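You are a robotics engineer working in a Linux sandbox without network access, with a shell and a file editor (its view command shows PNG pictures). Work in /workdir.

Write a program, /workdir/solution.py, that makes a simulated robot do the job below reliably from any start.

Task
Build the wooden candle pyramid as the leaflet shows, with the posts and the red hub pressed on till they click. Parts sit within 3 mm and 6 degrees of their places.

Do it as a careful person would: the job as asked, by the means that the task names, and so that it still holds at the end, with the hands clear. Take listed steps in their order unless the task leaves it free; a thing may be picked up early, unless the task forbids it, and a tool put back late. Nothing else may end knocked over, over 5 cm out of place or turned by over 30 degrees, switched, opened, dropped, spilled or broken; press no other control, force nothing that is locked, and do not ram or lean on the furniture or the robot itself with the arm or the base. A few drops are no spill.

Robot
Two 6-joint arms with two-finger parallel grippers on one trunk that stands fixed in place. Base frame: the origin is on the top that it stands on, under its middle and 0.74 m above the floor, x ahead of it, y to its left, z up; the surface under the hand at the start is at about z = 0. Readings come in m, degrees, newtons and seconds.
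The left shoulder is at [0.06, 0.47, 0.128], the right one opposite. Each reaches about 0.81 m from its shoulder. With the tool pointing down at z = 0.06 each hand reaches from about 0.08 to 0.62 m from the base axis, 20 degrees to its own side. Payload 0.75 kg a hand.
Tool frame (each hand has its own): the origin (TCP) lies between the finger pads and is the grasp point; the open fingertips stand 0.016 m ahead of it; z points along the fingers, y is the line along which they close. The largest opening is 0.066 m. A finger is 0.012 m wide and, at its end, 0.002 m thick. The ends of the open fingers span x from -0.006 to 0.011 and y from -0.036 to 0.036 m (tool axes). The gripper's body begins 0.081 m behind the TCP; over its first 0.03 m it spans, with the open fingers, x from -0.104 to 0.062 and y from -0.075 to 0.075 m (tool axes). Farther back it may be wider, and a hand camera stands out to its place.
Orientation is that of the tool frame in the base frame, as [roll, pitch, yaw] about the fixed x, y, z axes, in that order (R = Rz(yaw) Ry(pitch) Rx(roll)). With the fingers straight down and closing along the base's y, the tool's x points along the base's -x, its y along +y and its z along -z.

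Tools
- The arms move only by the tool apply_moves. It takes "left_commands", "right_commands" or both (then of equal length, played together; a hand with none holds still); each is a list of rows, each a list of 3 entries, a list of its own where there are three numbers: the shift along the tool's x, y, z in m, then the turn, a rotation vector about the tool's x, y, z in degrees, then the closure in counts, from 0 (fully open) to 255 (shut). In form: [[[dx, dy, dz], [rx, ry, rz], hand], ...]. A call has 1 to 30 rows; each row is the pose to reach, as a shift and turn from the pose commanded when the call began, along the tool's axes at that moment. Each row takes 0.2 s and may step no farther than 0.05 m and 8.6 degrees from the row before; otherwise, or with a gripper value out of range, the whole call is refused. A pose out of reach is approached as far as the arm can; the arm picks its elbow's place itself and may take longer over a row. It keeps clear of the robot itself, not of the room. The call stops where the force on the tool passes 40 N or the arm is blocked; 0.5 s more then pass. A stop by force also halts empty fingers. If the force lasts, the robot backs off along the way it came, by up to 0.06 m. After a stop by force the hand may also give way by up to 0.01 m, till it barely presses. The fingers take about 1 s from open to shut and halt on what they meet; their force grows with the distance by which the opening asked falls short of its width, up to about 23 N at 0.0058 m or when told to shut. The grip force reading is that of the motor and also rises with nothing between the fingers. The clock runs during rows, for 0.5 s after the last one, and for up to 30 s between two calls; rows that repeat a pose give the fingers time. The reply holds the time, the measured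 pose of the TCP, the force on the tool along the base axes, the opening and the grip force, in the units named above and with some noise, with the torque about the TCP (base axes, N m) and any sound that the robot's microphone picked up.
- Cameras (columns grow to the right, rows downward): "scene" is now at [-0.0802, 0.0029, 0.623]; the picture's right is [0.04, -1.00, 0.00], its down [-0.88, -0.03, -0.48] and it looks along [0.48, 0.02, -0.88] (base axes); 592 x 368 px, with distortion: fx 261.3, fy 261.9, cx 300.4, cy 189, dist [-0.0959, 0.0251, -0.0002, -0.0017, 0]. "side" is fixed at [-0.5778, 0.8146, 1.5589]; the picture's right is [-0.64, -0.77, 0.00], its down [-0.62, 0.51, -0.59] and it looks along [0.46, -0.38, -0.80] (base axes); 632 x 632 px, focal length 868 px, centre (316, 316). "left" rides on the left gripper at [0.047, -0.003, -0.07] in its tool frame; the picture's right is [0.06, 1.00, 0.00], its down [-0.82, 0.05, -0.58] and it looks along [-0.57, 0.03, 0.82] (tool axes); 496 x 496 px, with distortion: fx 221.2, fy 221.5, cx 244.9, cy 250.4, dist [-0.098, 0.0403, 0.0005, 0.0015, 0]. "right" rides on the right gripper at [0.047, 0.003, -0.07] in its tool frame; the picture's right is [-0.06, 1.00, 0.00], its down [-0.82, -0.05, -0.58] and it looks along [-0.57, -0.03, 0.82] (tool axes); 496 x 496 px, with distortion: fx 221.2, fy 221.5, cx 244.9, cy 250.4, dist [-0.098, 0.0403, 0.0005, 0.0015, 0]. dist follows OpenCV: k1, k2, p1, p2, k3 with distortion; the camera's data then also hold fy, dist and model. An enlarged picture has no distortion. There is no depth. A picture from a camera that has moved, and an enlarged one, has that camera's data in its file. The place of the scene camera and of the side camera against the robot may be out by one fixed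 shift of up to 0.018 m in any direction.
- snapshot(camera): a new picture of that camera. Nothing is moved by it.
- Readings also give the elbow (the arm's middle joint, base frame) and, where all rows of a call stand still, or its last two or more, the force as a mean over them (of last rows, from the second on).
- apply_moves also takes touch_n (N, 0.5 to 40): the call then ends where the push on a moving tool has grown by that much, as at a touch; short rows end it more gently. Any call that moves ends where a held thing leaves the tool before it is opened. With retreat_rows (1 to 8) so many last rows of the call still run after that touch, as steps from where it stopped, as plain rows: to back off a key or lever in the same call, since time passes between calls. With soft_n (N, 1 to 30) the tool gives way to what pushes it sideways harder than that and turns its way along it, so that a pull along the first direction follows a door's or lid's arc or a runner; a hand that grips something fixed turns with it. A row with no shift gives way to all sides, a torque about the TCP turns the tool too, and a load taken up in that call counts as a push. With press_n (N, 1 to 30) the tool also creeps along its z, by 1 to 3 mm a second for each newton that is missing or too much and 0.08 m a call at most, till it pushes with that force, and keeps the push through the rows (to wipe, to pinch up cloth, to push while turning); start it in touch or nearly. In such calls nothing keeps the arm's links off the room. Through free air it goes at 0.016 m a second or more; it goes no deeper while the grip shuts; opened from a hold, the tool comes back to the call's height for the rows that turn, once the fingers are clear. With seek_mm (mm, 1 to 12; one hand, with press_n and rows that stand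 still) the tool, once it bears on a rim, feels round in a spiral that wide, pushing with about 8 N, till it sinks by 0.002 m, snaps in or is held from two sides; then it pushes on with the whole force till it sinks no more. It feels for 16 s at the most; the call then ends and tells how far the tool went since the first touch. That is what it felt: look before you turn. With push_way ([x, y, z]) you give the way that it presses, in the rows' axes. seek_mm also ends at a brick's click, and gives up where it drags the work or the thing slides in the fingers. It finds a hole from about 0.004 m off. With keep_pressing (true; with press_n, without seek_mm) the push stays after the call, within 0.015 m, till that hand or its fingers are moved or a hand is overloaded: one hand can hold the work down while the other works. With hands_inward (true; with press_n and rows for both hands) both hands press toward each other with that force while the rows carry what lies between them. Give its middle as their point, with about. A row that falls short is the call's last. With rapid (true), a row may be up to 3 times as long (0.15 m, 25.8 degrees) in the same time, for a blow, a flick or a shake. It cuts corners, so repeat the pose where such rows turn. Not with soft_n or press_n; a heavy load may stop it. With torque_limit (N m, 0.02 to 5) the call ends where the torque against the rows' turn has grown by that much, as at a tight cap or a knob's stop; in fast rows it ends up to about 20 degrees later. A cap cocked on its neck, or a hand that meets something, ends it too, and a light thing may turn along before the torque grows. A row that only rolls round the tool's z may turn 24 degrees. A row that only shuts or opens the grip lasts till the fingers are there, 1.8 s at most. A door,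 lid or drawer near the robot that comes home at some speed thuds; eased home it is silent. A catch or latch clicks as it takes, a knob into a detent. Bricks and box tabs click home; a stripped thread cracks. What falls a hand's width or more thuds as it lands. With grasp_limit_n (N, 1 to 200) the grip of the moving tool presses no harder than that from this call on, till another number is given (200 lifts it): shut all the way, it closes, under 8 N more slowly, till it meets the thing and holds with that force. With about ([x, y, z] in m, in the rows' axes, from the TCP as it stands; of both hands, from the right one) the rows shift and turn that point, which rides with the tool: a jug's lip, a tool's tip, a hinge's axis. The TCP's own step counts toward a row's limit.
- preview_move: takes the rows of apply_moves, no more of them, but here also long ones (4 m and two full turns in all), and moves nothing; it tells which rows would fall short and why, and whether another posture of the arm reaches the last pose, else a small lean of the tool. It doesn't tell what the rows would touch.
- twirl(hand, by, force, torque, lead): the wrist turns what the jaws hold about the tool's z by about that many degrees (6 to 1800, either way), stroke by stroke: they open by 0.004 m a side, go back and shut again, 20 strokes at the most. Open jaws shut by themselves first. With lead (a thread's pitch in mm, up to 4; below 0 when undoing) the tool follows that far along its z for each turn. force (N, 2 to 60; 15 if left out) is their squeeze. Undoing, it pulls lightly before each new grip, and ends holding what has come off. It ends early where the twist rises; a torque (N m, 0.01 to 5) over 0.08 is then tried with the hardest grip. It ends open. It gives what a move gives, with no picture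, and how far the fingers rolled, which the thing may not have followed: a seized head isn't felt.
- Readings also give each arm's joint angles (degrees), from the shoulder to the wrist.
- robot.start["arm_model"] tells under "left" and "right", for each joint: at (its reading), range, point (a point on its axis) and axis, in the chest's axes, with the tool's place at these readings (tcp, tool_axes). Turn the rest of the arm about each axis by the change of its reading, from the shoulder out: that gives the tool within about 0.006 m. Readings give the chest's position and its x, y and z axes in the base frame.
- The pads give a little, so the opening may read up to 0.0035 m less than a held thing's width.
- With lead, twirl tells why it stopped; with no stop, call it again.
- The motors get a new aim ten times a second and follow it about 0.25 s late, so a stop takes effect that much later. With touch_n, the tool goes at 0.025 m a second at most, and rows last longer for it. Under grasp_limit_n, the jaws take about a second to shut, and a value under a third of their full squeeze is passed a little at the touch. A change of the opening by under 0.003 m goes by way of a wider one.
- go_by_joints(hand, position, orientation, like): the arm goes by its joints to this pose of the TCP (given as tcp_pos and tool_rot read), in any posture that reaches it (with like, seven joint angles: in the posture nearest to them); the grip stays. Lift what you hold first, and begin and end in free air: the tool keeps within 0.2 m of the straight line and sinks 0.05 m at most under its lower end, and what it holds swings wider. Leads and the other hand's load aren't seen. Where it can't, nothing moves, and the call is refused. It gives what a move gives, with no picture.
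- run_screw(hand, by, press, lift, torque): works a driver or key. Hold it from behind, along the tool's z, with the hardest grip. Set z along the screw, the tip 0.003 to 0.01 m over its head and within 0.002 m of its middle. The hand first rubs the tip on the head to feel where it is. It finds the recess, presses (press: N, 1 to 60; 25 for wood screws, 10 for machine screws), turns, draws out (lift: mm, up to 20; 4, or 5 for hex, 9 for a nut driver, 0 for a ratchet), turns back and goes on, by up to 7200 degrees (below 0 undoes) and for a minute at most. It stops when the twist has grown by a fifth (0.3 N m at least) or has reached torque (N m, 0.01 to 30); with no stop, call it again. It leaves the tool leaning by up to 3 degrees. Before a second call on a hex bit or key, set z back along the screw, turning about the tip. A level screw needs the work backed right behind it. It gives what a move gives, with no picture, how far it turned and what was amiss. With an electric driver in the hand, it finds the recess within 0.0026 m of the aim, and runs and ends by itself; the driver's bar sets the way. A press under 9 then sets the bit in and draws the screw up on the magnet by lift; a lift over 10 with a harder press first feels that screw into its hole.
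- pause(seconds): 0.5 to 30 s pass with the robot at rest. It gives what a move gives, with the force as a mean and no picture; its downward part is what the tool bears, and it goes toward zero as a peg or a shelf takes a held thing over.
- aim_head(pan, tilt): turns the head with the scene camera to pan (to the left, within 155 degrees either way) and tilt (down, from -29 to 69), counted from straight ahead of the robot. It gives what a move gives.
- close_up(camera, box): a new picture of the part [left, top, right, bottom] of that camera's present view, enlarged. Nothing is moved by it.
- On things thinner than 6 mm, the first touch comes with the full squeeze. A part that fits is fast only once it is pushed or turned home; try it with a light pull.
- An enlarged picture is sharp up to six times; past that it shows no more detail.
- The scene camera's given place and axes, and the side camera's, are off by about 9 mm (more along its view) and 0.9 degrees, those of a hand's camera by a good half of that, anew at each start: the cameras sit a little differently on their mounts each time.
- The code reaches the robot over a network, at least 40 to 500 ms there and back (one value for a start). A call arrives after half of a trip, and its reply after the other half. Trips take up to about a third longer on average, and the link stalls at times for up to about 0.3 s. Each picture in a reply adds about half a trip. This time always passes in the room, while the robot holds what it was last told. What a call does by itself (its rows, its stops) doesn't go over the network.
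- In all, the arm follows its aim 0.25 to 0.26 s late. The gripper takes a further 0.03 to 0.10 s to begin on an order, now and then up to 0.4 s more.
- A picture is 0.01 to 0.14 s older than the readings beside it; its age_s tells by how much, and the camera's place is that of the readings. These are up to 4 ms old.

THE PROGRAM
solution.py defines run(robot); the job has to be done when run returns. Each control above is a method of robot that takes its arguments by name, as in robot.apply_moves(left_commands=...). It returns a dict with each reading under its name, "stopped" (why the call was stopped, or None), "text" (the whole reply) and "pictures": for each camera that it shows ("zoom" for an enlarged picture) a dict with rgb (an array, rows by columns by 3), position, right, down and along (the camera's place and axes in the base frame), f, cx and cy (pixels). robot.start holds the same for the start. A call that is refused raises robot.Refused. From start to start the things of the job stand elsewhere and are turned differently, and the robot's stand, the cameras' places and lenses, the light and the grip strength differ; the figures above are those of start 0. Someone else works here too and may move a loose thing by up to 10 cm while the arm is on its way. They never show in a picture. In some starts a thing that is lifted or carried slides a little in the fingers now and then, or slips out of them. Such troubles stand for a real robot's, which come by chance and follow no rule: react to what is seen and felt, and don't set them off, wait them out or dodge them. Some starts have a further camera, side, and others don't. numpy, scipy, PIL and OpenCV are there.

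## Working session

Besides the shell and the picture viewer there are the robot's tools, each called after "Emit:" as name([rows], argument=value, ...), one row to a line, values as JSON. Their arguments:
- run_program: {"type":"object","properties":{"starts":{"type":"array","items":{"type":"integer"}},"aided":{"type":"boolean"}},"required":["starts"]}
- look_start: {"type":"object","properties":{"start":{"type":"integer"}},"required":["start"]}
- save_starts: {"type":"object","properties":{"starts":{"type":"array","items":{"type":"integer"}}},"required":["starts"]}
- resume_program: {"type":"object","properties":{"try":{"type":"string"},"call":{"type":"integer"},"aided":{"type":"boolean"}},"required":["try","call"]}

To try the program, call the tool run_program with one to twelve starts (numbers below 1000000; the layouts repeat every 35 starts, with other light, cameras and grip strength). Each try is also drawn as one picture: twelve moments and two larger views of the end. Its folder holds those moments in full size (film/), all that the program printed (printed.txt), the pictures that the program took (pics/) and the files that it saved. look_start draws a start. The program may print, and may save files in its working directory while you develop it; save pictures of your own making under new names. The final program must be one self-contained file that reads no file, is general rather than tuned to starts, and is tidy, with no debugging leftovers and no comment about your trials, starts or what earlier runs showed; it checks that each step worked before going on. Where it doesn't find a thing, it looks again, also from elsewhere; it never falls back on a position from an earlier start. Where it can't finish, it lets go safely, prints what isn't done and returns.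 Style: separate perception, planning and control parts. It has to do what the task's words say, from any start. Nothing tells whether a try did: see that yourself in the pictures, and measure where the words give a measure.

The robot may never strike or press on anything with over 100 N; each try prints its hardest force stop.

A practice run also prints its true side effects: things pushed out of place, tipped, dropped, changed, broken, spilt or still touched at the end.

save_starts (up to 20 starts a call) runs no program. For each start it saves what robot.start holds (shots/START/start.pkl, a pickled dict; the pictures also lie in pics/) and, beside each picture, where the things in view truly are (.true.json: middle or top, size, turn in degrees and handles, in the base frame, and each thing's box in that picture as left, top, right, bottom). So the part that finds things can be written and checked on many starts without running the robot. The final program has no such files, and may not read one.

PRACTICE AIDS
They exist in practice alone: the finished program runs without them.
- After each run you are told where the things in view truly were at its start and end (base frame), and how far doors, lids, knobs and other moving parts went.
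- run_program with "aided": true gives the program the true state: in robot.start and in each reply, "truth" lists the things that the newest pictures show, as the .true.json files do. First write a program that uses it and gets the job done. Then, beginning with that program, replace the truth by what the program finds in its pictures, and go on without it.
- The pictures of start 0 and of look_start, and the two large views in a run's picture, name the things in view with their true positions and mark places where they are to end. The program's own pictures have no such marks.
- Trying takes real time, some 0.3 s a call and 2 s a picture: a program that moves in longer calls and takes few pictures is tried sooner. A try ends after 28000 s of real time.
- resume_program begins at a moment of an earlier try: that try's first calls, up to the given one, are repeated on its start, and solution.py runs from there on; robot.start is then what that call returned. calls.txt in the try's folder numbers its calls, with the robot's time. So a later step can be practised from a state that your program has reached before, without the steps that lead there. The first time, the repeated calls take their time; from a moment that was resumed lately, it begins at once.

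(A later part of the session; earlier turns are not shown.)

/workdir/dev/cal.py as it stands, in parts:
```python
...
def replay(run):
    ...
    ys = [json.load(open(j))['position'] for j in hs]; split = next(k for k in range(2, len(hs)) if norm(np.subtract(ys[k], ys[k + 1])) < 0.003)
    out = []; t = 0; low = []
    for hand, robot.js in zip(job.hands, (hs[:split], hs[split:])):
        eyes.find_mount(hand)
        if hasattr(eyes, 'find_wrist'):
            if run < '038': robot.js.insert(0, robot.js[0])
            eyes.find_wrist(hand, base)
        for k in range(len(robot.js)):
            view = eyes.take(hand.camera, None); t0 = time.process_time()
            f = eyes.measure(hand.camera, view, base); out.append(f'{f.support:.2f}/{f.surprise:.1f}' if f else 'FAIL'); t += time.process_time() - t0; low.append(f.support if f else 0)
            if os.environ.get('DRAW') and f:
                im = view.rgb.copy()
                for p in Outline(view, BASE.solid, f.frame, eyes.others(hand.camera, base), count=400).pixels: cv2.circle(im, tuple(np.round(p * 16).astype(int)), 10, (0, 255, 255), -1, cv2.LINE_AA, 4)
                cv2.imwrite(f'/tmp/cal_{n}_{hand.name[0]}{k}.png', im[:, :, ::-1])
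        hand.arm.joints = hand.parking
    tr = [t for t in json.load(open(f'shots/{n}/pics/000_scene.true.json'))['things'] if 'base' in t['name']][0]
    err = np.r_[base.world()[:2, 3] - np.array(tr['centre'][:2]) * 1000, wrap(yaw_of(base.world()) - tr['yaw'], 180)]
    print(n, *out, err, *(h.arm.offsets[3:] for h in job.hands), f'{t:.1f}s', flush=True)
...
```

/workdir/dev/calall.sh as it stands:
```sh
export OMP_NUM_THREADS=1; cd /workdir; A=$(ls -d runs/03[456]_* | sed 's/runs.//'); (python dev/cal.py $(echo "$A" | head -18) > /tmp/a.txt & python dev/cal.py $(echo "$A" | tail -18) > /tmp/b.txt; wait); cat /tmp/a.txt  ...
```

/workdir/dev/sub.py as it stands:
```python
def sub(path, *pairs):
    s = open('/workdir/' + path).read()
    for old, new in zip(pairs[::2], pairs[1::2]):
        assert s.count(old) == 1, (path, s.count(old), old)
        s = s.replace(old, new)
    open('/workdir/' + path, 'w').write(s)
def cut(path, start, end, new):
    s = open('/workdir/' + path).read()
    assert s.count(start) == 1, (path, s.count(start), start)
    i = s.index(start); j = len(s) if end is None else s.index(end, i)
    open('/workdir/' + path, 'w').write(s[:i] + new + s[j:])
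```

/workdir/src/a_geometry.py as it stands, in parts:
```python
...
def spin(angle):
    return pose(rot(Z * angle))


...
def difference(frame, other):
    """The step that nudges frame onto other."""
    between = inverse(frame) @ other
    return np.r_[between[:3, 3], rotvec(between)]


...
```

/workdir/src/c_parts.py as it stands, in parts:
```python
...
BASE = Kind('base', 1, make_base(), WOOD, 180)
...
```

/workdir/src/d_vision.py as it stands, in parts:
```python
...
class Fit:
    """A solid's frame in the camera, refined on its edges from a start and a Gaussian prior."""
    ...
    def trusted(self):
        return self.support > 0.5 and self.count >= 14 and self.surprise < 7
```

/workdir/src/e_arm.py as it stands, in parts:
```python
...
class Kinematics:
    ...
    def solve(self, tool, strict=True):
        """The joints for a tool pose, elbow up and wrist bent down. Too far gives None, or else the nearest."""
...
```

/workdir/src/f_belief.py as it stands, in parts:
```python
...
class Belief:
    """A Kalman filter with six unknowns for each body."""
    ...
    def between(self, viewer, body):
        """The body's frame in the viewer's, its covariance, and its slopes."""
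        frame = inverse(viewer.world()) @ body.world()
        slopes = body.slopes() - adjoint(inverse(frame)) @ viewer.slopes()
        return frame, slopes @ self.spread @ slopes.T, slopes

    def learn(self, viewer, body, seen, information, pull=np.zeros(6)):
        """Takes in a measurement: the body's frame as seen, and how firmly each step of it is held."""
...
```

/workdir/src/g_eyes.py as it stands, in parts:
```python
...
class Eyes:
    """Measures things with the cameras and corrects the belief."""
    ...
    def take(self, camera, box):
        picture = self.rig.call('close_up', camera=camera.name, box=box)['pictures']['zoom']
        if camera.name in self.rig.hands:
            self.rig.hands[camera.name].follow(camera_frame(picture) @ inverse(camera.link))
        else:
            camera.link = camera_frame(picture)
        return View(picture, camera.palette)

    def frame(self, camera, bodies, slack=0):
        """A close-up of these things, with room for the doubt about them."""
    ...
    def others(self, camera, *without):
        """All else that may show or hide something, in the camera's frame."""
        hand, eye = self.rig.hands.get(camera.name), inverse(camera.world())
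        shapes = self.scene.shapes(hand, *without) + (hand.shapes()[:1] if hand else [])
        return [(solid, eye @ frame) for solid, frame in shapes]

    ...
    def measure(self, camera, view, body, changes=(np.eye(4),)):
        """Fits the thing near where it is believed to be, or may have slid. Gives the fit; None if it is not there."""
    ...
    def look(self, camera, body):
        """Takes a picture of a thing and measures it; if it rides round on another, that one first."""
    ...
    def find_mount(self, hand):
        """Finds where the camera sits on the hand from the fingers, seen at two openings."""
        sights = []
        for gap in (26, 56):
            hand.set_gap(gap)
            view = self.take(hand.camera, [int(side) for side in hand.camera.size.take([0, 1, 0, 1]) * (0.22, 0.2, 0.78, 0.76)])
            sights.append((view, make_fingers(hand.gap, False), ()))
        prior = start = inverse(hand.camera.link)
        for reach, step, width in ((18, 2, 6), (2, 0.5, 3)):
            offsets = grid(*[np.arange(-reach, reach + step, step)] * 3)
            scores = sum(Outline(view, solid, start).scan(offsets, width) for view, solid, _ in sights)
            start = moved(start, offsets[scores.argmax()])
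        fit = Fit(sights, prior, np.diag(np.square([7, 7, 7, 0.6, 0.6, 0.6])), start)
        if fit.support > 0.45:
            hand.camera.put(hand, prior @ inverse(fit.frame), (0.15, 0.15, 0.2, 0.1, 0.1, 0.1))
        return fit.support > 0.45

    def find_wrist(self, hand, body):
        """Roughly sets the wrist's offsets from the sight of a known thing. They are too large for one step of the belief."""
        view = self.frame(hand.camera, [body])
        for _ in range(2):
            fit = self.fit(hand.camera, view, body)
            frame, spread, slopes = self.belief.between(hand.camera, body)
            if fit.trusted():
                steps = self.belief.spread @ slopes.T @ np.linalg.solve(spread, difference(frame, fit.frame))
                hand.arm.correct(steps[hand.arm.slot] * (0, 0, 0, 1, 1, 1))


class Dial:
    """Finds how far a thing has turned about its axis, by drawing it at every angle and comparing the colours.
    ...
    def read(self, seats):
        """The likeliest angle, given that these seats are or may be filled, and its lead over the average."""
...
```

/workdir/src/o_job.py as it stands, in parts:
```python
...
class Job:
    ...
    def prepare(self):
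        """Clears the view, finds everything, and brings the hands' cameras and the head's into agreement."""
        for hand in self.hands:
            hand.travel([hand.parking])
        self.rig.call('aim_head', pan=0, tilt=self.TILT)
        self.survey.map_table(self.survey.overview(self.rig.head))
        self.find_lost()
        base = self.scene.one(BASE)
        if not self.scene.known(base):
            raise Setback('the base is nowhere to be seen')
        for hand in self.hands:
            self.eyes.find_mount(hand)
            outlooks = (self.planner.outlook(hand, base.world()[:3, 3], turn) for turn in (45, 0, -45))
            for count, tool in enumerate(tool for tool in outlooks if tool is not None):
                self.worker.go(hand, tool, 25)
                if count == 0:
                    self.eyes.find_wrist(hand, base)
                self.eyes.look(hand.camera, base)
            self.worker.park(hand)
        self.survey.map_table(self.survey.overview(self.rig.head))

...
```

```bash
cd /workdir && cat src/n_skills.py && cat src/m_control.py
```

```text
# ======================================================================================
# Control: the skills. Each checks its outcome and raises a Setback if it is not as planned.
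# ======================================================================================

class Worker:
    # Doubts about a part in the hand, as shifts and turns of the tool.
    GRASPED, CARRIED, SLID = (1.2, 1, 1.2, 2, 3, 2), (0.3, 0.1, 0.3, 0.2, 0.6, 0.2), (3, 1, 3, 3, 7, 3)
    BUMPED, LET_GO = (0.8, 0.3, 0.8, 1, 3.5, 1), (1.5, 1.5, 3, 3, 3, 3)
    SIDEWAYS_JOINTS = np.array([1, 0, 0, 1, 0, 1], bool)
    # How deep a part is past a rim once it has entered, in mm, and the force that tells that it bears on one, in N.
    ENTERED, BEARING = 3.3, 5

    def __init__(self, rig, scene, eyes, survey, planner):
        self.rig, self.scene, self.eyes, self.survey, self.planner = rig, scene, eyes, survey, planner
        self.aims = collections.defaultdict(Aim)

    # ---- Getting about

    def travel(self, hand, joints, margin=14):
        route = self.planner.roadway(hand).route(hand.joints(), joints, margin)
        if route is None:
            raise Setback(f'the {hand.name} arm has no free way')
        hand.travel(route)
        if hand.load:
            hand.load.loosen(self.CARRIED, np.eye(4))

    def go(self, hand, tool, margin=14):
        self.travel(hand, hand.kinematics.solve(tool, False), margin)

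    def park(self, *hands):
        for hand in hands:
            if np.abs(hand.joints() - hand.parking).max() > 8:
                self.travel(hand, hand.parking)

    def back_off(self, hand):
        """After a setback: finds out whether the load is still there, and draws back into free air."""
        if hand.load:
            hand.relax()
            if hand.gap < 3:
                self.scene.forget(hand.load)
                hand.load = None
            elif seat := self.scene.seat_of(hand.load):
                self.leave(hand, seat)
        for way in [Z] * 3 if hand.load else [-hand.world()[:3, 2]] * 2:
            if self.planner.roadway(hand).room(hand.joints()) < 8:
                with contextlib.suppress(Setback):
                    hand.glide(moved(hand.world(), 25 * way), 8)

    # ---- Taking a part

    def reach_for(self, move):
        """Brings the open fingers round the part, looking at it twice on the way."""
        hand, part = move.hand, move.part
        planned = part.world() @ move.hold
        hand.set_gap(min(move.grip.gap, hand.opening))
        self.go(hand, planned @ shift(z=-STAND_OFF))
        hand.set_gap(move.grip.gap)
        if not self.eyes.look(hand.camera, part):
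            self.scene.forget(part)
            self.survey.search(hand.camera, self.survey.overview(hand.camera))
            raise Setback(f'the {part.kind.name} is not where it was')
        tool = part.world() @ move.hold
        if self.planner.space(hand, move.grip.gap, part, leeway=2).room_along(tool, -STAND_OFF * tool[:3, 2]) < 0:
            raise Setback(f'there is no room to take the {part.kind.name} this way')
        if norm(difference(planned, tool)) > 8:
            self.go(hand, tool @ shift(z=-STAND_OFF))
        hand.approach(tool @ shift(z=-18), 14 * tool[:3, 2])
        self.eyes.look(hand.camera, part)
        goal = (part.world() @ move.hold)[:3, 3]
        for _ in range(2):
            if norm(goal - hand.world()[:3, 3]) > 2.5:
                hand.stroke(goal - hand.world()[:3, 3])
        if norm(goal - hand.world()[:3, 3]) > 6:
            self.withdraw(hand)
            raise Setback(f'the fingers did not get round the {part.kind.name}')

    def pick(self, move):
        hand, part = move.hand, move.part
        self.reach_for(move)
        hand.grasp()
        if hand.gap < 3:
            self.scene.forget(part)
            hand.set_gap(move.grip.gap)
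            raise Setback(f'the fingers missed the {part.kind.name}')
        hand.load = part.put(hand, inverse(hand.world()) @ part.world(), self.GRASPED, np.eye(4))
        part.slack = (self.SLID, np.eye(4))
        hand.glide(moved(hand.world(), Z * LIFT), 8)
        self.check_load(hand, self.eyes.frame(hand.camera, [part]), squarings(part.kind, move.hold))

    def check_load(self, hand, view, changes=(np.eye(4),)):
        part = hand.load
        further = [change @ slide for change in changes for slide in slides(part.frame @ change)]
        if hand.gap < 3 or not any(self.eyes.measure(hand.camera, view, part, some) for some in (changes, further)):
            raise Setback(f'the {part.kind.name} is not in the hand as it should be')

    # ---- Fitting it

    def watch(self, hand, seat, afresh=False):
        """Measures the load and what it is to go onto in one picture; afresh, if that may have been disturbed."""
        base = self.scene.one(BASE)
        if afresh:
            base.loosen((0.5, 0.5, 0, 0, 0, 0.3))
            self.scene.right_rotor()
        view = self.eyes.frame(hand.camera, [hand.load, seat.parent])
        self.check_load(hand, view)
        if seat.kind is HUB:
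            self.eyes.measure(hand.camera, view, base)
        measure = self.eyes.measure_turning if afresh and seat.parent is not base else self.eyes.measure
        if not measure(hand.camera, view, seat.parent):
            raise Setback(f'the {seat.parent.kind.name} is not where it was')

    def watch_from_aside(self, hand, seat):
        shaft = self.scene.all(TURNTABLE) if seat.kind is CROSSBAR else []
        self.eyes.glance(self.rig.head, [seat.parent, hand.load, *shaft])

    def goal(self, hand, seat, offset):
        """The load's frame at this offset from its seat. Over the shaft, the crossbar goes by the shaft's tip."""
        if seat.kind is CROSSBAR and offset[2] > rim_height(CROSSBAR):
            offset = offset + (carry(self.scene.one(TURNTABLE).world(), Z * SHAFT_TOP) - seat.world()[:3, 3]) * (1, 1, 0)
        return moved(seat.nearest(hand.load.world()), offset)

    def miss(self, hand, seat, offset=0 * Z):
        """How the load lies against its goal: shifts and turns, along and across the arm and up."""
        part, goal, axes = hand.load.world(), self.goal(hand, seat, offset), rot(Z * hand.arm.joints[0])
        return np.r_[(part[:3, 3] - goal[:3, 3]) @ axes, rotvec(part @ inverse(goal)) @ axes]

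    def line_up(self, hand, seat, offset, run_up):
        """Approaches the place just over the seat again and again, till the load is in line."""
        keep = False
        for attempt, slack in enumerate([*np.linspace(0.5, 1.2, 15), 2]):
            tool = self.goal(hand, seat, offset) @ inverse(hand.load.frame)
            if hand.motor_joints(moved(tool, run_up * Z))[2] < STRETCHED:
                raise Setback(f'the seat is out of reach as the {seat.kind.name} is held')
            hand.approach(tool, -run_up * Z, keep)
            if attempt == 0:
                self.watch(hand, seat)
                self.watch_from_aside(hand, seat)
            along, across, up, roll, pitch, yaw = np.abs(self.miss(hand, seat, offset))
            sideways = across < slack and roll < 1.5 and yaw < (0.6 * slack if seat.kind is CROSSBAR else 1.5)
            if sideways and along < 1.2 * slack and pitch < 1.5 and up < 3:
                return
            keep = self.SIDEWAYS_JOINTS & sideways
        if max(along, across) > 3 or up > 6:
            raise Setback(f'the {seat.kind.name} does not come in line')

    def sink(self, hand, seat, rim, depth):
        """Lowers the load by this much past the rim, and further if it stays high in free air. Gives how far it got."""
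        hand.stroke(-Z * (self.miss(hand, seat)[2] - rim + depth))
        reached = rim - self.miss(hand, seat)[2]
        if reached < self.ENTERED and hand.read('ft_force')[2] < self.BEARING:
            hand.stroke(-Z * min(depth - reached, 3.5))
        return rim - self.miss(hand, seat)[2]

    def goes_in(self, hand, seat, rim):
        """Tries the load past the rim. The crossbar would wedge if pushed far onto one post only, so its ends are checked."""
        if seat.kind is not CROSSBAR or rim > HANDLING[CROSSBAR].rim:
            return self.sink(hand, seat, rim, 6) > self.ENTERED
        if self.sink(hand, seat, rim, 4) < 2:
            return False
        hand.load.loosen(self.BUMPED, shift(z=FINGER_TIP / 2))
        self.watch(hand, seat)
        holes = carry(inverse(seat.world()) @ hand.load.world(), np.outer((-1, 1), X * POST_SPAN))
        return holes[:, 2].max() < rim - 1.8

    def enter(self, hand, seat, rim, run_up=14):
        """Brings the load past the rim. Where it bears on the rim, it looks again and tries a little to the side."""
        held, aim = hand.load.frame, self.aims[hand, seat.kind]
        arm, sight = rot(Z * hand.arm.joints[0]), rot(Z * bearing(hand.camera.world()[:3, 2]))
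        over = np.c_[arm @ X, sight @ X] @ HANDLING[seat.kind].lead + Z * (rim + 4.5)
        aim.renew()
        for _ in range(8):
            self.line_up(hand, seat, over + sight @ (*aim.best(), 0), run_up)
            place = (sight.T @ arm @ self.miss(hand, seat, over)[:3])[:2]
            entered = self.goes_in(hand, seat, rim)
            aim.learn(place, entered)
            if entered:
                return
            hand.glide(moved(hand.world(), Z * run_up), 5)
            hand.load.loosen(self.BUMPED, shift(z=FINGER_TIP / 2))
            self.watch(hand, seat, True)
            if norm(difference(held, hand.load.frame)[3:]) > 10:
                raise Setback(f'the {seat.kind.name} has turned in the fingers')
        raise Setback(f'the {seat.kind.name} would not go in')

    def press_home(self, hand, seat):
        clicks = self.rig.clicks
        try:
            hand.stroke(-Z * (self.miss(hand, seat)[2] + 2))
            for _ in range(10 if HANDLING[seat.kind].clicks else 3):
                if self.rig.clicks > clicks or not HANDLING[seat.kind].clicks and self.miss(hand, seat)[2] < 1:
                    break
                hand.stroke(-3 * Z)
        finally:
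            seat.clicked = self.rig.clicks > clicks

    def fit(self, hand, seat, frame):
        kind, height = seat.kind, rim_height(seat.kind)
        planned = frame @ inverse(hand.load.frame)
        self.go(hand, moved(planned, Z * (height + 27)))
        self.watch(hand, seat, True)
        self.survey.search_seats(hand.camera)
        if seat.part:
            raise Setback(f'there is a {kind.name} in that seat already')
        if norm(difference(planned, seat.nearest(frame) @ inverse(hand.load.frame))) > 15:
            raise Setback(f'the {kind.name} or its seat has shifted')
        if kind is CROSSBAR:
            self.enter(hand, seat, height)
            hand.glide(moved(seat.nearest(frame), Z * 28) @ inverse(hand.load.frame), 6)
        self.enter(hand, seat, HANDLING[kind].rim, 10 if kind is CROSSBAR else 14)
        self.press_home(hand, seat)
        if not seat.clicked:
            self.watch(hand, seat)
        if not seat.clicked and not seat.holds(hand.load):
            raise Setback(f'the {kind.name} did not go home')
        self.leave(hand, seat)

    def set_down(self, hand, frame):
        """Puts the load on the table. If it is let go leaning, it has to be found again."""
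        part = hand.load
        self.go(hand, moved(frame, Z * LIFT) @ inverse(part.frame))
        self.eyes.look(hand.camera, part)
        hand.approach(moved(frame, Z * 10) @ inverse(part.frame), -14 * Z)
        hand.stroke(-Z * (part.kind.lowest(part.world()) + 2.5), 4)
        if part.kind.leans(frame).min() < 3:
            return self.leave(hand)
        self.let_go(hand)
        self.scene.forget(part)
        return self.withdraw(hand)

    # ---- Letting go

    def let_go(self, hand, seat=None):
        part, gap = hand.load, self.planner.held_grip(hand, seat is not None).gap
        hand.relax()
        part.put(None, seat.nearest(part.world()) if seat else part.world(), self.LET_GO)
        self.scene.settle(part, self.LET_GO)
        hand.load = None
        hand.set_gap(gap)

    def withdraw(self, hand):
        hand.glide(hand.world() @ shift(z=-STAND_OFF), 10)

    def leave(self, hand, seat=None):
        """Opens the fingers, draws back and looks whether the part has stayed."""
        part = hand.load
        self.let_go(hand, seat)
        if part.kind is VANE and self.scene.rides(part):
            self.swing(hand, part)
        self.look_back(hand, part)

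    def crank(self, move):
        self.reach_for(move)
        self.swing(move.hand, move.part)
        self.look_back(move.hand, move.part)

    def swing(self, hand, part):
        """With the open fingers round a part on the rotor, brings the next free seat round."""
        tools = self.planner.swing(hand, moved(hand.world(), Z), part.kind)[1]
        if tools:
            before = hand.world()
            hand.move([hand.motor_joints(tool) for tool in tools], 0.15)
            self.scene.one(TURNTABLE).change(spin(rotvec(hand.world() @ inverse(before))[2]))

    def look_back(self, hand, part):
        self.withdraw(hand)
        if not self.eyes.look(hand.camera, part):
            self.scene.forget(part)
            raise Setback(f'the {part.kind.name} did not stay where it was put')
        self.scene.settle(part, (0.5, 0.5, 0.5, 1, 1, 1))


# ======================================================================================
# Control: the link to the robot, and the hands
# ======================================================================================

class Setback(Exception):
    """A step did not go as planned."""


class Rig:
    """Every call goes through here, so that the belief follows the readings."""

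    def __init__(self, robot):
        self.robot, self.belief, self.reading, self.clicks = robot, Belief(), robot.start, 0
        self.hands = {name: Hand(self, name) for name in SIDES}
        picture = robot.start['pictures']['scene']
        mast = Body(self.belief).put(None, np.eye(4), (8, 8, 8, 0.1, 0.1, 0.1))
        self.head = Camera(self.belief, 'scene', picture).put(mast, np.eye(4), (6, 6, 9, 1, 1, 1))
        self.head.link = camera_frame(picture)

    def call(self, name, **arguments):
        try:
            reply = getattr(self.robot, name)(**arguments)
        except self.robot.Refused as refusal:
            raise Setback(f'{name} was refused: {refusal}') from refusal
        self.clicks += any(sound in reply['text'] for sound in ('heard: snap', 'heard: click'))
        if 'left_tcp_pos' in reply:
            self.reading = reply
            for hand in self.hands.values():
                hand.follow(hand.read_pose())
        return reply


class Hand(Body):
    """One gripper. Poses given to it are true ones; it allows for offsets, sag and friction."""

    FULL_GAP = 66
    WANDER = (0.5, 0.5, 0.5, 0.2, 0.2, 0.2)
    RUN_UP = np.array([0, 0.8, 0.8, 0, 0, 0])

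    def __init__(self, rig, name):
        super().__init__(rig.belief)
        self.rig, self.name, self.kinematics = rig, name, Kinematics(SIDES[name])
        self.parking = np.array([-8.0 * SIDES[name], -8, 72, 0, 100, 0])
        self.arm = Linkage(rig.belief, self.kinematics)
        self.put(self.arm, np.eye(4), self.WANDER)
        self.link = shift(0.9, 0.2, 0.9)
        self.follow(self.read_pose())
        picture = rig.reading['pictures'][name]
        self.camera = Camera(rig.belief, name, picture).put(self, np.eye(4), (5, 5, 5, 0.5, 0.5, 0.5))
        self.camera.link = inverse(self.read_pose()) @ camera_frame(picture)
        self.drag, self.learnt = np.zeros(6), np.zeros((2, 6))
        self.order, self.adrift, self.closure, self.load = self.read_pose(), True, 0, None

    def read(self, what):
        return np.array(self.rig.reading[f'{self.name}_{what}'], float)

    def read_pose(self):
        return pose(Rotation.from_euler('xyz', self.read('tool_rot'), degrees=True).as_matrix(), 1000 * self.read('tcp_pos'))

    @property
    def gap(self):
        return round(1000 * float(self.read('finger_gap')), 1)

    @property
    def opening(self):
        """The gap that was last asked for."""
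        return self.FULL_GAP * (1 - self.closure / 255)

    def follow(self, read_pose):
        joints = self.kinematics.solve(read_pose, False)
        self.fade(np.exp(-max(np.abs(joints - self.arm.joints).max() - 0.2, 0) / 25), self.WANDER)
        self.arm.joints = joints

    def joints(self):
        """The posture in which an ideal arm would hold the tool where this one does."""
        return self.kinematics.solve(self.world(), False)

    def shapes(self):
        tool = self.world()
        frames = self.kinematics.frames(self.arm.joints + self.arm.offsets)
        return [(make_fingers(round(2 * self.gap) / 2), tool), (PALM, tool), *zip(LINKS, frames)]

    def take_over(self):
        """If the commanded pose is only roughly known, sets it anew where the hand is. Only in free air."""
        if self.adrift:
            order = self.kinematics.forward(self.arm.joints - self.lag(self.arm.joints))
            with contextlib.suppress(Setback):
                self.rig.call('go_by_joints', hand=self.name, position=list(order[:3, 3] / 1000),
                              orientation=list(Rotation.from_matrix(order[:3, :3]).as_euler('xyz', degrees=True)),
                              like=list(self.read('joint angles')))
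                self.order, self.adrift = order, False

    def send(self, orders):
        """Plays commanded poses, as the motors read them."""
        for first in range(0, len(orders), 30):
            steps = [difference(self.order, order) for order in orders[first:first + 30]]
            rows = [[list(step[:3] / 1000), list(step[3:]), self.closure] for step in steps]
            reply = self.rig.call('apply_moves', **{f'{self.name}_commands': rows})
            self.order = orders[first + len(rows) - 1]
            trouble = reply['stopped'] or next((key for key in reply if 'out of reach' in key), None)
            if trouble:
                self.order, self.adrift = self.read_pose(), True
                raise Setback(trouble)

    def lag(self, joints):
        """How far from its aim each joint rests, through sag and the friction of its last motion."""
        lever = norm((carry(self.kinematics.forward(joints), -110 * Z) - self.kinematics.shoulder)[:2]) / 1000
        sag, friction = np.array([(0, 2.2 * lever, 0.47, 0, 0.1, 0), (0.12, 0.2 + 1.25 * lever, 0.52, 0.16, 0.16, 0.17)])
        return sag - friction * self.drag + (self.learnt * (1 + np.outer((1, -1), self.drag)) / 2).sum(0)

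    def motor_joints(self, tool):
        """What the joints read when the true tool is at this pose."""
        return self.kinematics.solve(tool @ inverse(self.link @ self.frame), False) - self.arm.offsets

    def lead(self, postures):
        """The aims that bring the joints through these readings."""
        aims = []
        for last, joints in zip([self.arm.joints] + postures, postures):
            self.drag = np.clip(self.drag + (joints - last) / 0.12, -1, 1)
            aims.append(joints - self.lag(joints))
        return aims

    def play(self, aims):
        orders = [self.order]
        for aim in aims:
            step = difference(orders[-1], self.kinematics.forward(aim))
            count = int(max(norm(step[:3]) / 48, norm(step[3:]) / 8.3)) + 1
            orders += [nudge(orders[-1], step * (k + 1) / count) for k in range(count)]
        self.send(orders[1:])

    def move(self, postures, rate=0.3, keep=False):
        """Goes through these postures in free air, and learns from where it comes to rest.

        The joints marked in keep return to the aims that they have, so that friction holds them."""
        aim, drag = self.kinematics.solve(self.order, False), self.drag
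        aims = [np.where(keep, aim + joints - postures[-1], new) for joints, new in zip(postures, self.lead(postures))]
        self.drag = np.where(keep, drag, self.drag)
        self.play(aims + aims[-1:])
        if not self.adrift and postures[-1][2] > STRETCHED:
            miss = np.where(keep, 0, np.clip(self.arm.joints - postures[-1], -1, 1))
            self.learnt = np.clip(self.learnt + rate * miss * (np.outer((1, -1), self.drag) > 0.5), -1, 1)

    def approach(self, tool, way, keep=False):
        """Comes to the pose along this way, with a run-up that takes up the big joints' friction."""
        goal = self.motor_joints(tool)
        change = goal - self.motor_joints(moved(tool, -way))
        start = goal - np.where(change < -0.3 * self.RUN_UP, -1, 1) * np.maximum(np.abs(change), self.RUN_UP)
        self.move([start, start, goal], 0.4, keep)

    def stroke(self, way, stride=5):
        """Shifts the command straight on, perhaps into contact; joints with no part in it stay put."""
        now = self.world()
        lead = self.kinematics.solve(self.order, False) - self.motor_joints(now)
        shares = np.linspace(0, 1, int(norm(way) / stride) + 2)[1:]
        aims = [lead + self.motor_joints(moved(now, way * share)) for share in shares]
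        self.play(aims + aims[-1:])

    def line(self, tool, stride):
        start = self.world()
        step = difference(start, tool)
        count = int(max(norm(step[:3]), 4 * norm(step[3:])) / stride) + 1
        return [nudge(start, step * (k + 1) / count) for k in range(count)]

    def glide(self, tool, stride=12):
        self.move([self.motor_joints(step) for step in self.line(tool, stride)])

    def travel(self, postures):
        """Follows a route, easing in and out of each leg."""
        self.take_over()
        tools, last = [], self.joints()
        for joints in postures:
            count = int(max(joint_travel(joints - last) / 30, np.abs(joints - last).max() / 6)) + 2
            shares = np.arange(1, count + 1) / count
            tools += [self.kinematics.forward(last + (joints - last) * share)
                      for share in shares - 0.06 * np.sin(2 * np.pi * shares)]
            last = joints
        self.move([self.motor_joints(tool) for tool in tools], 0.15)
        self.take_over()

    def set_gap(self, gap):
        closure = int(np.clip(round(255 * (1 - gap / self.FULL_GAP)), 0, 255))
        if closure != self.closure:
            self.closure = closure
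            self.send([self.order] * (2 + int(abs(gap - self.gap) / 12)))

    def grasp(self):
        """Shuts the fingers. If they lever against the table and are stopped, they go on from where the hand gave way."""
        try:
            self.set_gap(0)
        except Setback:
            with contextlib.suppress(Setback):
                self.send([self.order] * 4)

    def relax(self):
        """Takes the push off the tool."""
        self.play(self.lead([self.arm.joints]) * 2)
```

```bash
cd /workdir && export OMP_NUM_THREADS=1 && cat > /tmp/patch1.py <<'EOF'
_fit = Eyes.fit
def fit(self, camera, view, body, change=np.eye(4)):
    best = _fit(self, camera, view, body, change)
    if camera.name == 'right':
        prior, spread, _ = self.belief.between(camera, body)
        spread = spread + Belief.MODEL_ERROR
        sight = (view, body.kind.solid, self.others(camera, body))
        print('sig', np.sqrt(np.diag(spread)), 'eig', np.sqrt(np.linalg.eigvalsh(spread)), 'best', difference(prior, best.frame), round(best.support, 2), round(best.surprise, 1))
        for turn in range(-12, 13, 2):
            f = Fit([sight], prior, spread, best.frame @ spin(turn))
            g = Fit([sight], prior, spread * 25, best.frame @ spin(turn))
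            st = difference(prior, g.frame)
            print('   ', turn, difference(prior, f.frame), f'{f.support:.2f} {f.surprise:.1f}', '|', difference(prior, g.frame), f'{g.support:.2f} {np.sqrt(st @ np.linalg.solve(spread, st)):.1f}')
    return best
Eyes.fit = fit
EOF
DRAW=1 PATCH="$(cat /tmp/patch1.py)" python dev/cal.py 034_start21 2>&1 | head -60
```

```text
sig [20.3 19.9 11.   2.7  2.9  3.2] eig [ 0.7  1.1  3.3  5.9 18.1 24.1] best [-16.8  -4.8 -15.3  -1.7   3.5   3.2] 0.75 1.9
    -12 [-16.7  -4.8 -14.8  -0.8   3.   -1.1] 0.71 1.7 | [-17.1  -4.9 -15.1  -2.2   3.9  -7.7] 0.75 5.3
    -10 [-16.7  -4.8 -15.   -1.    3.2  -0.8] 0.74 1.8 | [-17.1  -4.9 -15.1  -2.1   4.   -3.8] 0.77 3.8
    -8 [-16.7  -4.8 -15.   -1.    3.2  -0.6] 0.73 1.7 | [-17.1  -4.9 -15.1  -2.1   4.   -2. ] 0.81 3.1
    -6 [-16.7  -4.8 -14.9  -1.    3.1  -0.6] 0.72 1.7 | [-17.1  -4.9 -15.2  -2.1   4.   -2. ] 0.80 3.1
    -4 [-16.7  -4.8 -14.9  -1.1   3.2  -0.4] 0.72 1.7 | [-17.1  -4.9 -15.2  -2.1   4.   -2. ] 0.81 3.1
    -2 [-16.7  -4.8 -15.1  -1.3   3.2   0.4] 0.72 1.7 | [-17.1  -4.9 -15.2  -2.1   4.   -2. ] 0.80 3.1
    0 [-16.7  -4.8 -15.2  -1.4   3.3   1.6] 0.72 1.7 | [-17.1  -4.9 -15.1  -2.    4.   -0.7] 0.76 2.8
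    2 [-16.8  -4.8 -15.3  -1.7   3.5   3. ] 0.76 1.9 | [-17.1  -4.9 -15.1  -1.9   4.1   3.8] 0.74 2.4
    4 [-16.8  -4.8 -15.3  -1.7   3.5   3.2] 0.74 1.9 | [-17.1  -4.9 -15.1  -1.8   4.2   6.8] 0.75 3.1
    6 [-17.   -4.8 -14.9  -1.7   3.5   2.7] 0.74 1.8 | [-17.1  -4.9 -15.   -1.7   4.2   9.9] 0.75 4.3
    8 [-16.9  -4.8 -15.1  -1.7   3.5   3.3] 0.74 1.9 | [-17.1  -4.9 -15.1  -1.6   4.2  11.2] 0.73 4.8
    10 [-16.9  -4.8 -15.3  -1.8   3.5   3.6] 0.74 2.0 | [-17.2  -4.9 -15.   -1.6   4.2   9.9] 0.75 4.3
    12 [-16.9  -4.8 -15.2  -1.7   3.5   3.4] 0.73 2.0 | [-17.1  -4.9 -15.1  -1.7   4.2  10.2] 0.74 4.3
sig [20.3 19.9 11.   2.8  2.9  3.1] eig [ 0.7  1.1  3.3  5.9 18.  24.1] best [ 4.8  6.3 -6.2  0.6  0.5  0.7] 0.75 1.6
    -12 [ 4.8  6.4 -5.8  1.5  0.2 -2.9] 0.71 1.8 | [ 4.5  6.3 -6.   0.4  1.1 -9.5] 0.74 5.4
    -10 [ 4.9  6.4 -6.   1.3  0.3 -2.6] 0.74 1.8 | [ 4.5  6.3 -6.1  0.4  1.1 -6.4] 0.76 4.1
    -8 [ 4.9  6.4 -6.1  1.3  0.3 -2.4] 0.74 1.8 | [ 4.5  6.3 -6.1  0.4  1.1 -3.9] 0.81 3.2
    -6 [ 4.9  6.4 -6.   1.2  0.3 -2.5] 0.75 1.9 | [ 4.5  6.3 -6.1  0.4  1.1 -3.9] 0.82 3.2
    -4 [ 4.9  6.4 -6.   1.2  0.3 -2.1] 0.74 1.8 | [ 4.5  6.3 -6.1  0.4  1.1 -3.9] 0.82 3.2
    -2 [ 4.9  6.4 -6.1  1.2  0.3 -2.3] 0.74 1.8 | [ 4.5  6.3 -6.1  0.4  1.1 -3.9] 0.80 3.2
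    0 [ 4.8  6.4 -6.2  0.7  0.5  0.4] 0.73 1.5 | [ 4.5  6.3 -6.1  0.4  1.1 -2.7] 0.76 2.8
    2 [ 4.8  6.3 -6.3  0.6  0.5  1.2] 0.76 1.6 | [ 4.5  6.3 -6.   0.5  1.1  1.9] 0.74 2.0
    4 [ 4.8  6.4 -6.3  0.5  0.6  2. ] 0.75 1.6 | [ 4.5  6.3 -6.   0.5  1.1  4.7] 0.75 2.5
    6 [ 4.8  6.3 -6.2  0.5  0.6  1.8] 0.75 1.6 | [ 4.5  6.3 -6.   0.5  1.1  7.9] 0.76 3.6
    8 [ 4.7  6.4 -6.2  0.5  0.6  1.7] 0.76 1.6 | [ 4.5  6.3 -6.   0.5  1.1  7.8] 0.75 3.6
    10 [ 4.7  6.4 -6.1  0.5  0.5  1.6] 0.73 1.6 | [ 4.5  6.3 -6.   0.5  1.1  8. ] 0.76 3.7
    12 [ 4.7  6.4 -6.2  0.4  0.6  2.3] 0.74 1.6 | [ 4.5  6.3 -6.   0.5  1.1  9.5] 0.75 4.2
sig [20.3 19.9 11.   2.8  2.9  3.1] eig [ 0.7  1.1  3.3  5.9 18.  24.1] best [ 4.4  8.  -6.2  0.5  0.6  2.1] 0.75 1.6
    -12 [ 4.5  8.  -6.   1.4  0.3 -2.5] 0.73 1.9 | [ 4.1  7.9 -6.1  0.4  1.1 -7.6] 0.75 4.7
    -10 [ 4.5  8.  -6.   1.2  0.4 -2.1] 0.76 1.8 | [ 4.1  7.9 -6.   0.4  1.1 -5. ] 0.78 3.7
    -8 [ 4.5  8.  -6.1  1.2  0.4 -1.9] 0.75 1.8 | [ 4.1  7.9 -6.1  0.4  1.1 -3.4] 0.82 3.1
    -6 [ 4.5  8.  -6.1  1.2  0.4 -1.9] 0.75 1.8 | [ 4.2  7.9 -6.1  0.4  1.1 -3.4] 0.80 3.1
    -4 [ 4.5  8.  -6.1  1.2  0.4 -1.8] 0.76 1.8 | [ 4.1  7.9 -6.1  0.4  1.1 -3.4] 0.80 3.1
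    -2 [ 4.5  8.  -6.1  1.   0.4 -0.8] 0.73 1.6 | [ 4.1  7.9 -6.1  0.4  1.1 -3.4] 0.81 3.1
    0 [ 4.4  8.  -6.2  0.7  0.6  0.8] 0.75 1.5 | [ 4.1  7.9 -6.   0.5  1.1 -1.5] 0.76 2.5
    2 [ 4.4  8.  -6.3  0.6  0.6  1.7] 0.76 1.6 | [ 4.1  7.9 -6.   0.5  1.1  4. ] 0.74 2.3
    4 [ 4.4  8.  -6.4  0.5  0.6  2.4] 0.75 1.6 | [ 4.1  7.9 -6.   0.5  1.1  8.2] 0.76 3.6
    6 [ 4.3  8.  -6.2  0.5  0.6  1.9] 0.74 1.6 | [ 4.1  7.9 -6.   0.5  1.1  8.5] 0.75 3.8
    8 [ 4.2  8.  -6.   0.5  0.6  1.7] 0.73 1.5 | [ 4.1  7.9 -6.   0.5  1.1  8.4] 0.75 3.7
    10 [ 4.3  8.  -6.1  0.5  0.6  2.1] 0.74 1.6 | [ 4.1  7.9 -6.   0.5  1.1  9.6] 0.74 4.2
    12 [ 4.4  7.9 -6.2  0.5  0.6  2.1] 0.74 1.6 | [ 4.1  7.9 -6.   0.5  1.1  9.4] 0.74 4.1
sig [2.2 2.1 2.7 0.6 0.6 1. ] eig [0.4 0.4 0.8 1.1 1.9 3.5] best [ 3.7  4.6  5.1  0.5 -1.5 -1.8] 0.77 2.8
    -12 [ 3.7  4.6  5.1  0.5 -1.5 -1.8] 0.78 2.8 | [ 3.2  5.   6.   1.  -1.7 -5.3] 0.78 6.0
    -10 [ 3.7  4.6  5.1  0.5 -1.5 -1.8] 0.77 2.8 | [ 3.4  4.9  5.8  1.1 -1.7 -6.1] 0.80 7.1
    -8 [ 3.7  4.6  5.2  0.5 -1.5 -1.8] 0.77 2.8 | [ 3.5  4.8  5.6  1.  -1.7 -4.8] 0.87 5.4
    -6 [ 3.7  4.6  5.1  0.5 -1.5 -1.8] 0.77 2.8 | [ 3.5  4.8  5.5  1.  -1.7 -4.7] 0.88 5.2
    -4 [ 3.7  4.6  5.1  0.5 -1.5 -1.8] 0.78 2.8 | [ 3.6  4.8  5.5  1.  -1.7 -4.7] 0.88 5.2
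    -2 [ 3.7  4.6  5.1  0.5 -1.5 -1.8] 0.77 2.8 | [ 3.5  4.8  5.5  1.  -1.7 -4.7] 0.88 5.2
    0 [ 3.7  4.6  5.1  0.5 -1.5 -1.8] 0.77 2.8 | [ 3.5  4.8  5.5  1.  -1.7 -4.7] 0.88 5.2
    2 [ 3.7  4.6  5.   0.4 -1.5 -1.7] 0.75 2.7 | [ 3.5  4.8  5.6  1.  -1.7 -3.1] 0.81 3.7
    4 [ 3.7  4.5  5.   0.4 -1.5 -1.7] 0.75 2.7 | [ 3.5  4.8  5.6  0.9 -1.7 -0.3] 0.78 4.6
    6 [ 3.7  4.5  5.   0.4 -1.4 -1.7] 0.74 2.7 | [ 3.5  4.9  5.7  0.8 -1.7  0.2] 0.78 5.2
    8 [ 3.7  4.5  5.   0.4 -1.4 -1.7] 0.74 2.7 | [ 3.5  4.9  5.7  0.8 -1.6  0.7] 0.78 5.8
    10 [ 3.7  4.5  5.   0.4 -1.4 -1.6] 0.74 2.7 | [ 2.8  5.4  6.6  0.9 -1.7 -1.1] 0.76 4.6
    12 [ 3.7  4.5  4.9  0.4 -1.4 -1.6] 0.73 2.7 | [ 3.2  5.1  6.   0.9 -1.7 -0.6] 0.76 4.6
sig [1.8 2.1 2.1 0.4 0.4 0.7] eig [0.3 0.3 0.6 1.  1.6 2.9] best [-3.5 -0.4  2.2 -0.3  0.2 -1. ] 0.8 2.5
    -12 [-3.5 -0.4  2.2 -0.3  0.2 -1. ] 0.80 2.5 | [-3.6  0.4  3.6 -0.4 -0.2 -3. ] 0.78 4.9
    -10 [-3.5 -0.4  2.2 -0.3  0.2 -1. ] 0.81 2.5 | [-3.6 -0.2  2.8 -0.4 -0.2 -5.1] 0.81 7.3
    -8 [-3.5 -0.4  2.2 -0.3  0.1 -1. ] 0.80 2.5 | [-3.6 -0.2  2.7 -0.4 -0.2 -4.5] 0.82 6.4
```

```bash
cd /workdir && export OMP_NUM_THREADS=1 && cp bak/src_ctx9/g_eyes.py src/g_eyes.py && cp bak/src_ctx9/o_job.py src/o_job.py && python - <<'EOF'
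exec(open('/workdir/dev/sub.py').read())
sub('src/g_eyes.py', '''        return fit.support > 0.45

''', '''        return fit.support > 0.45

    def gauge(self, camera, base):
        """Measures the base while the camera's place is much in doubt. Its round rim fits at any turn, so many are tried."""
        view = self.frame(camera, [base])
        start, sight = self.fit(camera, view, base).frame, (view, BASE.solid, self.others(camera, base))
        prior, spread, _ = self.belief.between(camera, base)
        fit = max((Fit([sight], prior, 4 ** 2 * spread, start @ spin(turn)) for turn in range(-10, 11, 2)), key=Fit.merit)
        if fit.trusted() and fit.support > self.CLEAR and fit.surprise < 7 / 4:
            self.belief.learn(camera, base, fit.frame, fit.information, fit.pull)
            return fit
        return self.measure(camera, view, base)

''')
sub('src/o_job.py', "self.eyes.look(hand.camera, base)", "self.eyes.gauge(hand.camera, base)")
sub('dev/cal.py', '''            view = eyes.take(hand.camera, None); t0 = time.process_time()
            f = eyes.measure(hand.camera, view, base);''', '''            robot.js.insert(0, robot.js[0]); view = eyes.take(hand.camera, None); t0 = time.process_time()
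            f = (eyes.gauge if hasattr(eyes, 'gauge') else eyes.look)(hand.camera, base);''')
EOF
time bash dev/calall.sh
```

```text
20 0.90/0.6 0.94/0.8 0.95/0.4 0.90/0.3 0.95/0.2 0.96/0.3 [ 7.5 -3.4 -0.7] [-2.3 -3.7  0.5] [-1.9 -0.6 -3.5] 4.3s
21 0.92/0.5 0.95/0.6 0.94/0.4 0.82/0.8 0.89/0.5 0.92/0.4 [ 3.5  1.8 -0.5] [ 1.  -1.7  4.6] [ 4.8 -0.  -3.5] 4.7s
22 0.93/0.6 0.95/0.3 0.95/0.7 0.90/0.7 0.91/0.5 0.93/0.3 [-0.8  2.3 -0. ] [ 5.6 -1.   2.2] [ 2.6  1.2 -0.6] 4.2s
23 0.90/0.5 0.93/0.3 0.92/0.3 0.88/0.4 0.93/0.5 0.94/0.5 [-0.   2.7 -0.1] [ 4.   0.6 -0.6] [ 2.9 -0.7  2.3] 4.1s
24 0.88/0.4 0.92/0.3 0.92/0.4 0.90/0.2 0.92/0.2 0.94/0.3 [-1.4 -1.5 -0. ] [-1.   0.9  1.3] [-1.3  0.7  0.6] 4.4s
25 0.93/0.5 0.94/0.4 0.95/0.3 0.88/0.3 0.93/0.3 0.92/0.2 [ 7.5 -4.6 -0.7] [-2.3 -3.6  1.6] [-0.5  0.   0.9] 4.8s
26 0.91/0.1 0.96/0.3 0.96/0.2 0.93/0.3 0.92/0.4 0.95/0.3 [ 4.8 -0.6 -0.6] [-0.4 -0.8  0.2] [ 1.9 -1.  -0.9] 4.5s
27 0.92/0.2 0.94/0.3 0.94/0.7 0.84/0.2 0.88/0.5 0.93/0.5 [2.1 2.2 0.4] [ 2.6  0.1 -0.2] [ 1.2  0.1 -0.4] 4.4s
28 0.89/0.3 0.91/0.3 0.92/0.3 0.80/0.7 0.90/0.5 0.91/0.5 [-5.4 -3.3 -1.4] [ 0.1 -0.4 -0.4] [-1.1  3.6 -4.4] 4.5s
29 0.93/0.7 0.95/0.3 0.94/0.3 0.84/0.7 0.92/0.4 0.90/0.3 [ 0.5 -4.3 -1.2] [ 2.1 -2.  -3.2] [2.1 2.6 1.9] 4.6s
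30 0.94/0.3 0.97/0.5 0.95/0.5 0.91/1.0 0.94/0.6 0.94/0.5 [ 2.6 -0.4 -0.5] [-0.  -1.2  2.3] [6.4 0.4 2.2] 4.3s
31 0.88/0.3 0.94/0.3 0.94/0.4 0.89/0.7 0.93/0.5 0.92/0.2 [-0.9 -0.9 -0.4] [ 1.4 -1.1 -1.9] [ 2.7  2.1 -2.1] 4.7s
32 0.92/0.6 0.94/0.3 0.95/0.5 0.93/0.6 0.94/0.4 0.94/0.4 [ 7.  -2.8 -1. ] [ 2.5 -3.  -1.9] [-3.7 -1.1  0.9] 4.6s
33 0.93/0.4 0.95/0.2 0.95/0.3 0.92/0.4 0.94/0.4 0.94/0.3 [3.1 0.4 0.3] [ 2.  -1.6  0.5] [ 1.5  0.  -3.2] 4.7s
34 0.93/0.5 0.95/0.3 0.94/0.5 0.92/0.3 0.94/0.4 0.94/0.4 [ 2.3  0.1 -0. ] [ 0.4 -0.3 -3.8] [-1.1 -1.4 -2.5] 4.6s
55 0.91/0.5 0.95/0.7 0.93/0.4 0.91/0.3 0.93/0.3 0.94/0.5 [ 5.8 -3.9 -0.9] [-2.3 -3.7  0.7] [-1.9 -0.6 -2.8] 4.9s
56 0.94/0.5 0.97/0.6 0.95/0.4 0.90/0.8 0.94/0.6 0.95/0.4 [ 3.2  0.2 -1. ] [ 0.9 -2.   4.8] [ 4.9 -0.1 -2.9] 5.1s
57 0.91/0.6 0.95/0.4 0.94/0.4 0.87/0.7 0.91/0.6 0.91/0.4 [-1.8  3.   0.1] [ 5.5 -1.1  2. ] [ 2.7  1.4 -0.4] 4.8s
mean [0.924, 3.346, 2.141, 0.543]
58 0.94/0.7 0.96/0.4 0.96/0.2 0.93/0.4 0.95/0.3 0.95/0.3 [-0.   3.4  0.2] [ 4.   0.6 -0.5] [ 2.9 -0.7  1.6] 4.2s
59 0.93/0.4 0.95/0.4 0.95/0.4 0.92/0.3 0.90/0.5 0.95/0.3 [-1.6 -0.3  0.2] [-1.1  0.9  1.3] [-1.2  0.5  0.4] 4.3s
60 0.90/0.5 0.94/0.6 0.92/0.3 0.91/0.3 0.94/0.3 0.95/0.3 [ 7.8 -5.6 -0.7] [-2.3 -3.5  1.3] [-0.4  0.1  0.9] 4.4s
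61 0.91/0.3 0.96/0.4 0.95/0.3 0.89/0.3 0.91/0.3 0.94/0.3 [ 6.2  0.5 -0.3] [-0.5 -0.8  0.5] [ 1.9 -1.  -1.1] 4.1s
62 0.89/0.3 0.93/0.1 0.93/0.4 0.86/0.3 0.88/0.4 0.94/0.4 [2.2 2.8 0.5] [ 2.6  0.1 -0. ] [ 1.2 -0.  -0.6] 4.5s
63 0.95/0.3 0.96/0.4 0.97/0.3 0.85/0.8 0.92/0.5 0.94/0.2 [-4.7 -2.5 -1.5] [ 0.1 -0.5  0.1] [-1.   3.3 -4.7] 4.7s
140 0.93/0.3 0.95/0.4 0.94/0.4 0.86/0.5 0.89/0.3 0.91/0.5 [-3.  -1.8 -0.3] [-0.5  0.4  1.1] [-2.7  1.3  0.2] 4.7s
141 0.94/0.5 0.96/0.5 0.96/0.6 0.92/0.6 0.94/0.8 0.95/0.7 [-0.8  1.1 -0.8] [ 4.6 -1.4 -0.6] [2.  1.4 1.9] 4.5s
142 0.92/0.4 0.95/0.2 0.95/0.5 0.86/0.6 0.90/0.5 0.92/0.5 [1.6 1.6 0.5] [-1.7  1.8  2.4] [ 0.7 -0.7  5.6] 4.4s
143 0.91/0.5 0.94/0.3 0.94/0.4 0.87/0.5 0.91/0.5 0.93/0.5 [ 1.8  0.9 -0.5] [ 3.2 -0.1 -0.6] [-1.7 -1.7 -1.6] 4.5s
144 0.92/0.5 0.95/0.2 0.96/0.3 0.93/0.4 0.95/0.4 0.95/0.3 [-0.2 -0.1  0.1] [-2.9  0.6  1.6] [2.1 0.9 0.4] 4.4s
145 0.93/0.3 0.95/0.2 0.95/0.4 0.90/0.5 0.94/0.3 0.93/0.3 [-2.5  1.3  0. ] [3.1 0.4 0. ] [-0.9  0.9  2.2] 4.6s
146 0.92/0.3 0.94/0.3 0.93/0.3 0.87/0.5 0.94/0.5 0.93/0.6 [4.  5.8 0.9] [ 1.4 -0.1 -0.1] [ 1.2 -2.   5.2] 4.8s
147 0.91/0.4 0.93/0.2 0.94/0.3 0.90/0.3 0.93/0.3 0.93/0.4 [ 1.7  1.9 -0.1] [ 2.2  0.6 -2.5] [-0.6 -1.5  1. ] 4.6s
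148 0.93/0.2 0.95/0.2 0.95/0.4 0.86/0.4 0.93/0.4 0.91/0.4 [ 0.8 -0.8 -0. ] [-1.1  0.1 -0.4] [-1.5  0.3 -4.8] 4.6s
149 0.91/0.5 0.95/0.5 0.94/0.2 0.85/1.0 0.91/0.6 0.92/0.5 [ 4.9  0.3 -0.9] [ 3.2 -2.6  1.5] [ 6.1  0.9 -1.4] 5.0s
150 0.93/0.5 0.95/0.3 0.95/0.6 0.87/0.3 0.89/0.4 0.91/0.5 [3.6 1.3 0.3] [ 1.4 -0.2 -0.4] [-1.2 -0.6 -0.9] 5.1s
151 0.92/0.5 0.94/0.5 0.95/0.3 0.93/0.5 0.96/0.5 0.96/0.2 [-1.1 -0.3 -0.8] [ 1.9 -0.8  1.1] [ 0.1  1.  -2.5] 4.6s
mean [0.926, 2.687, 1.79, 0.472]
real	1m34.160s
user	3m3.981s
sys	0m1.915s
```

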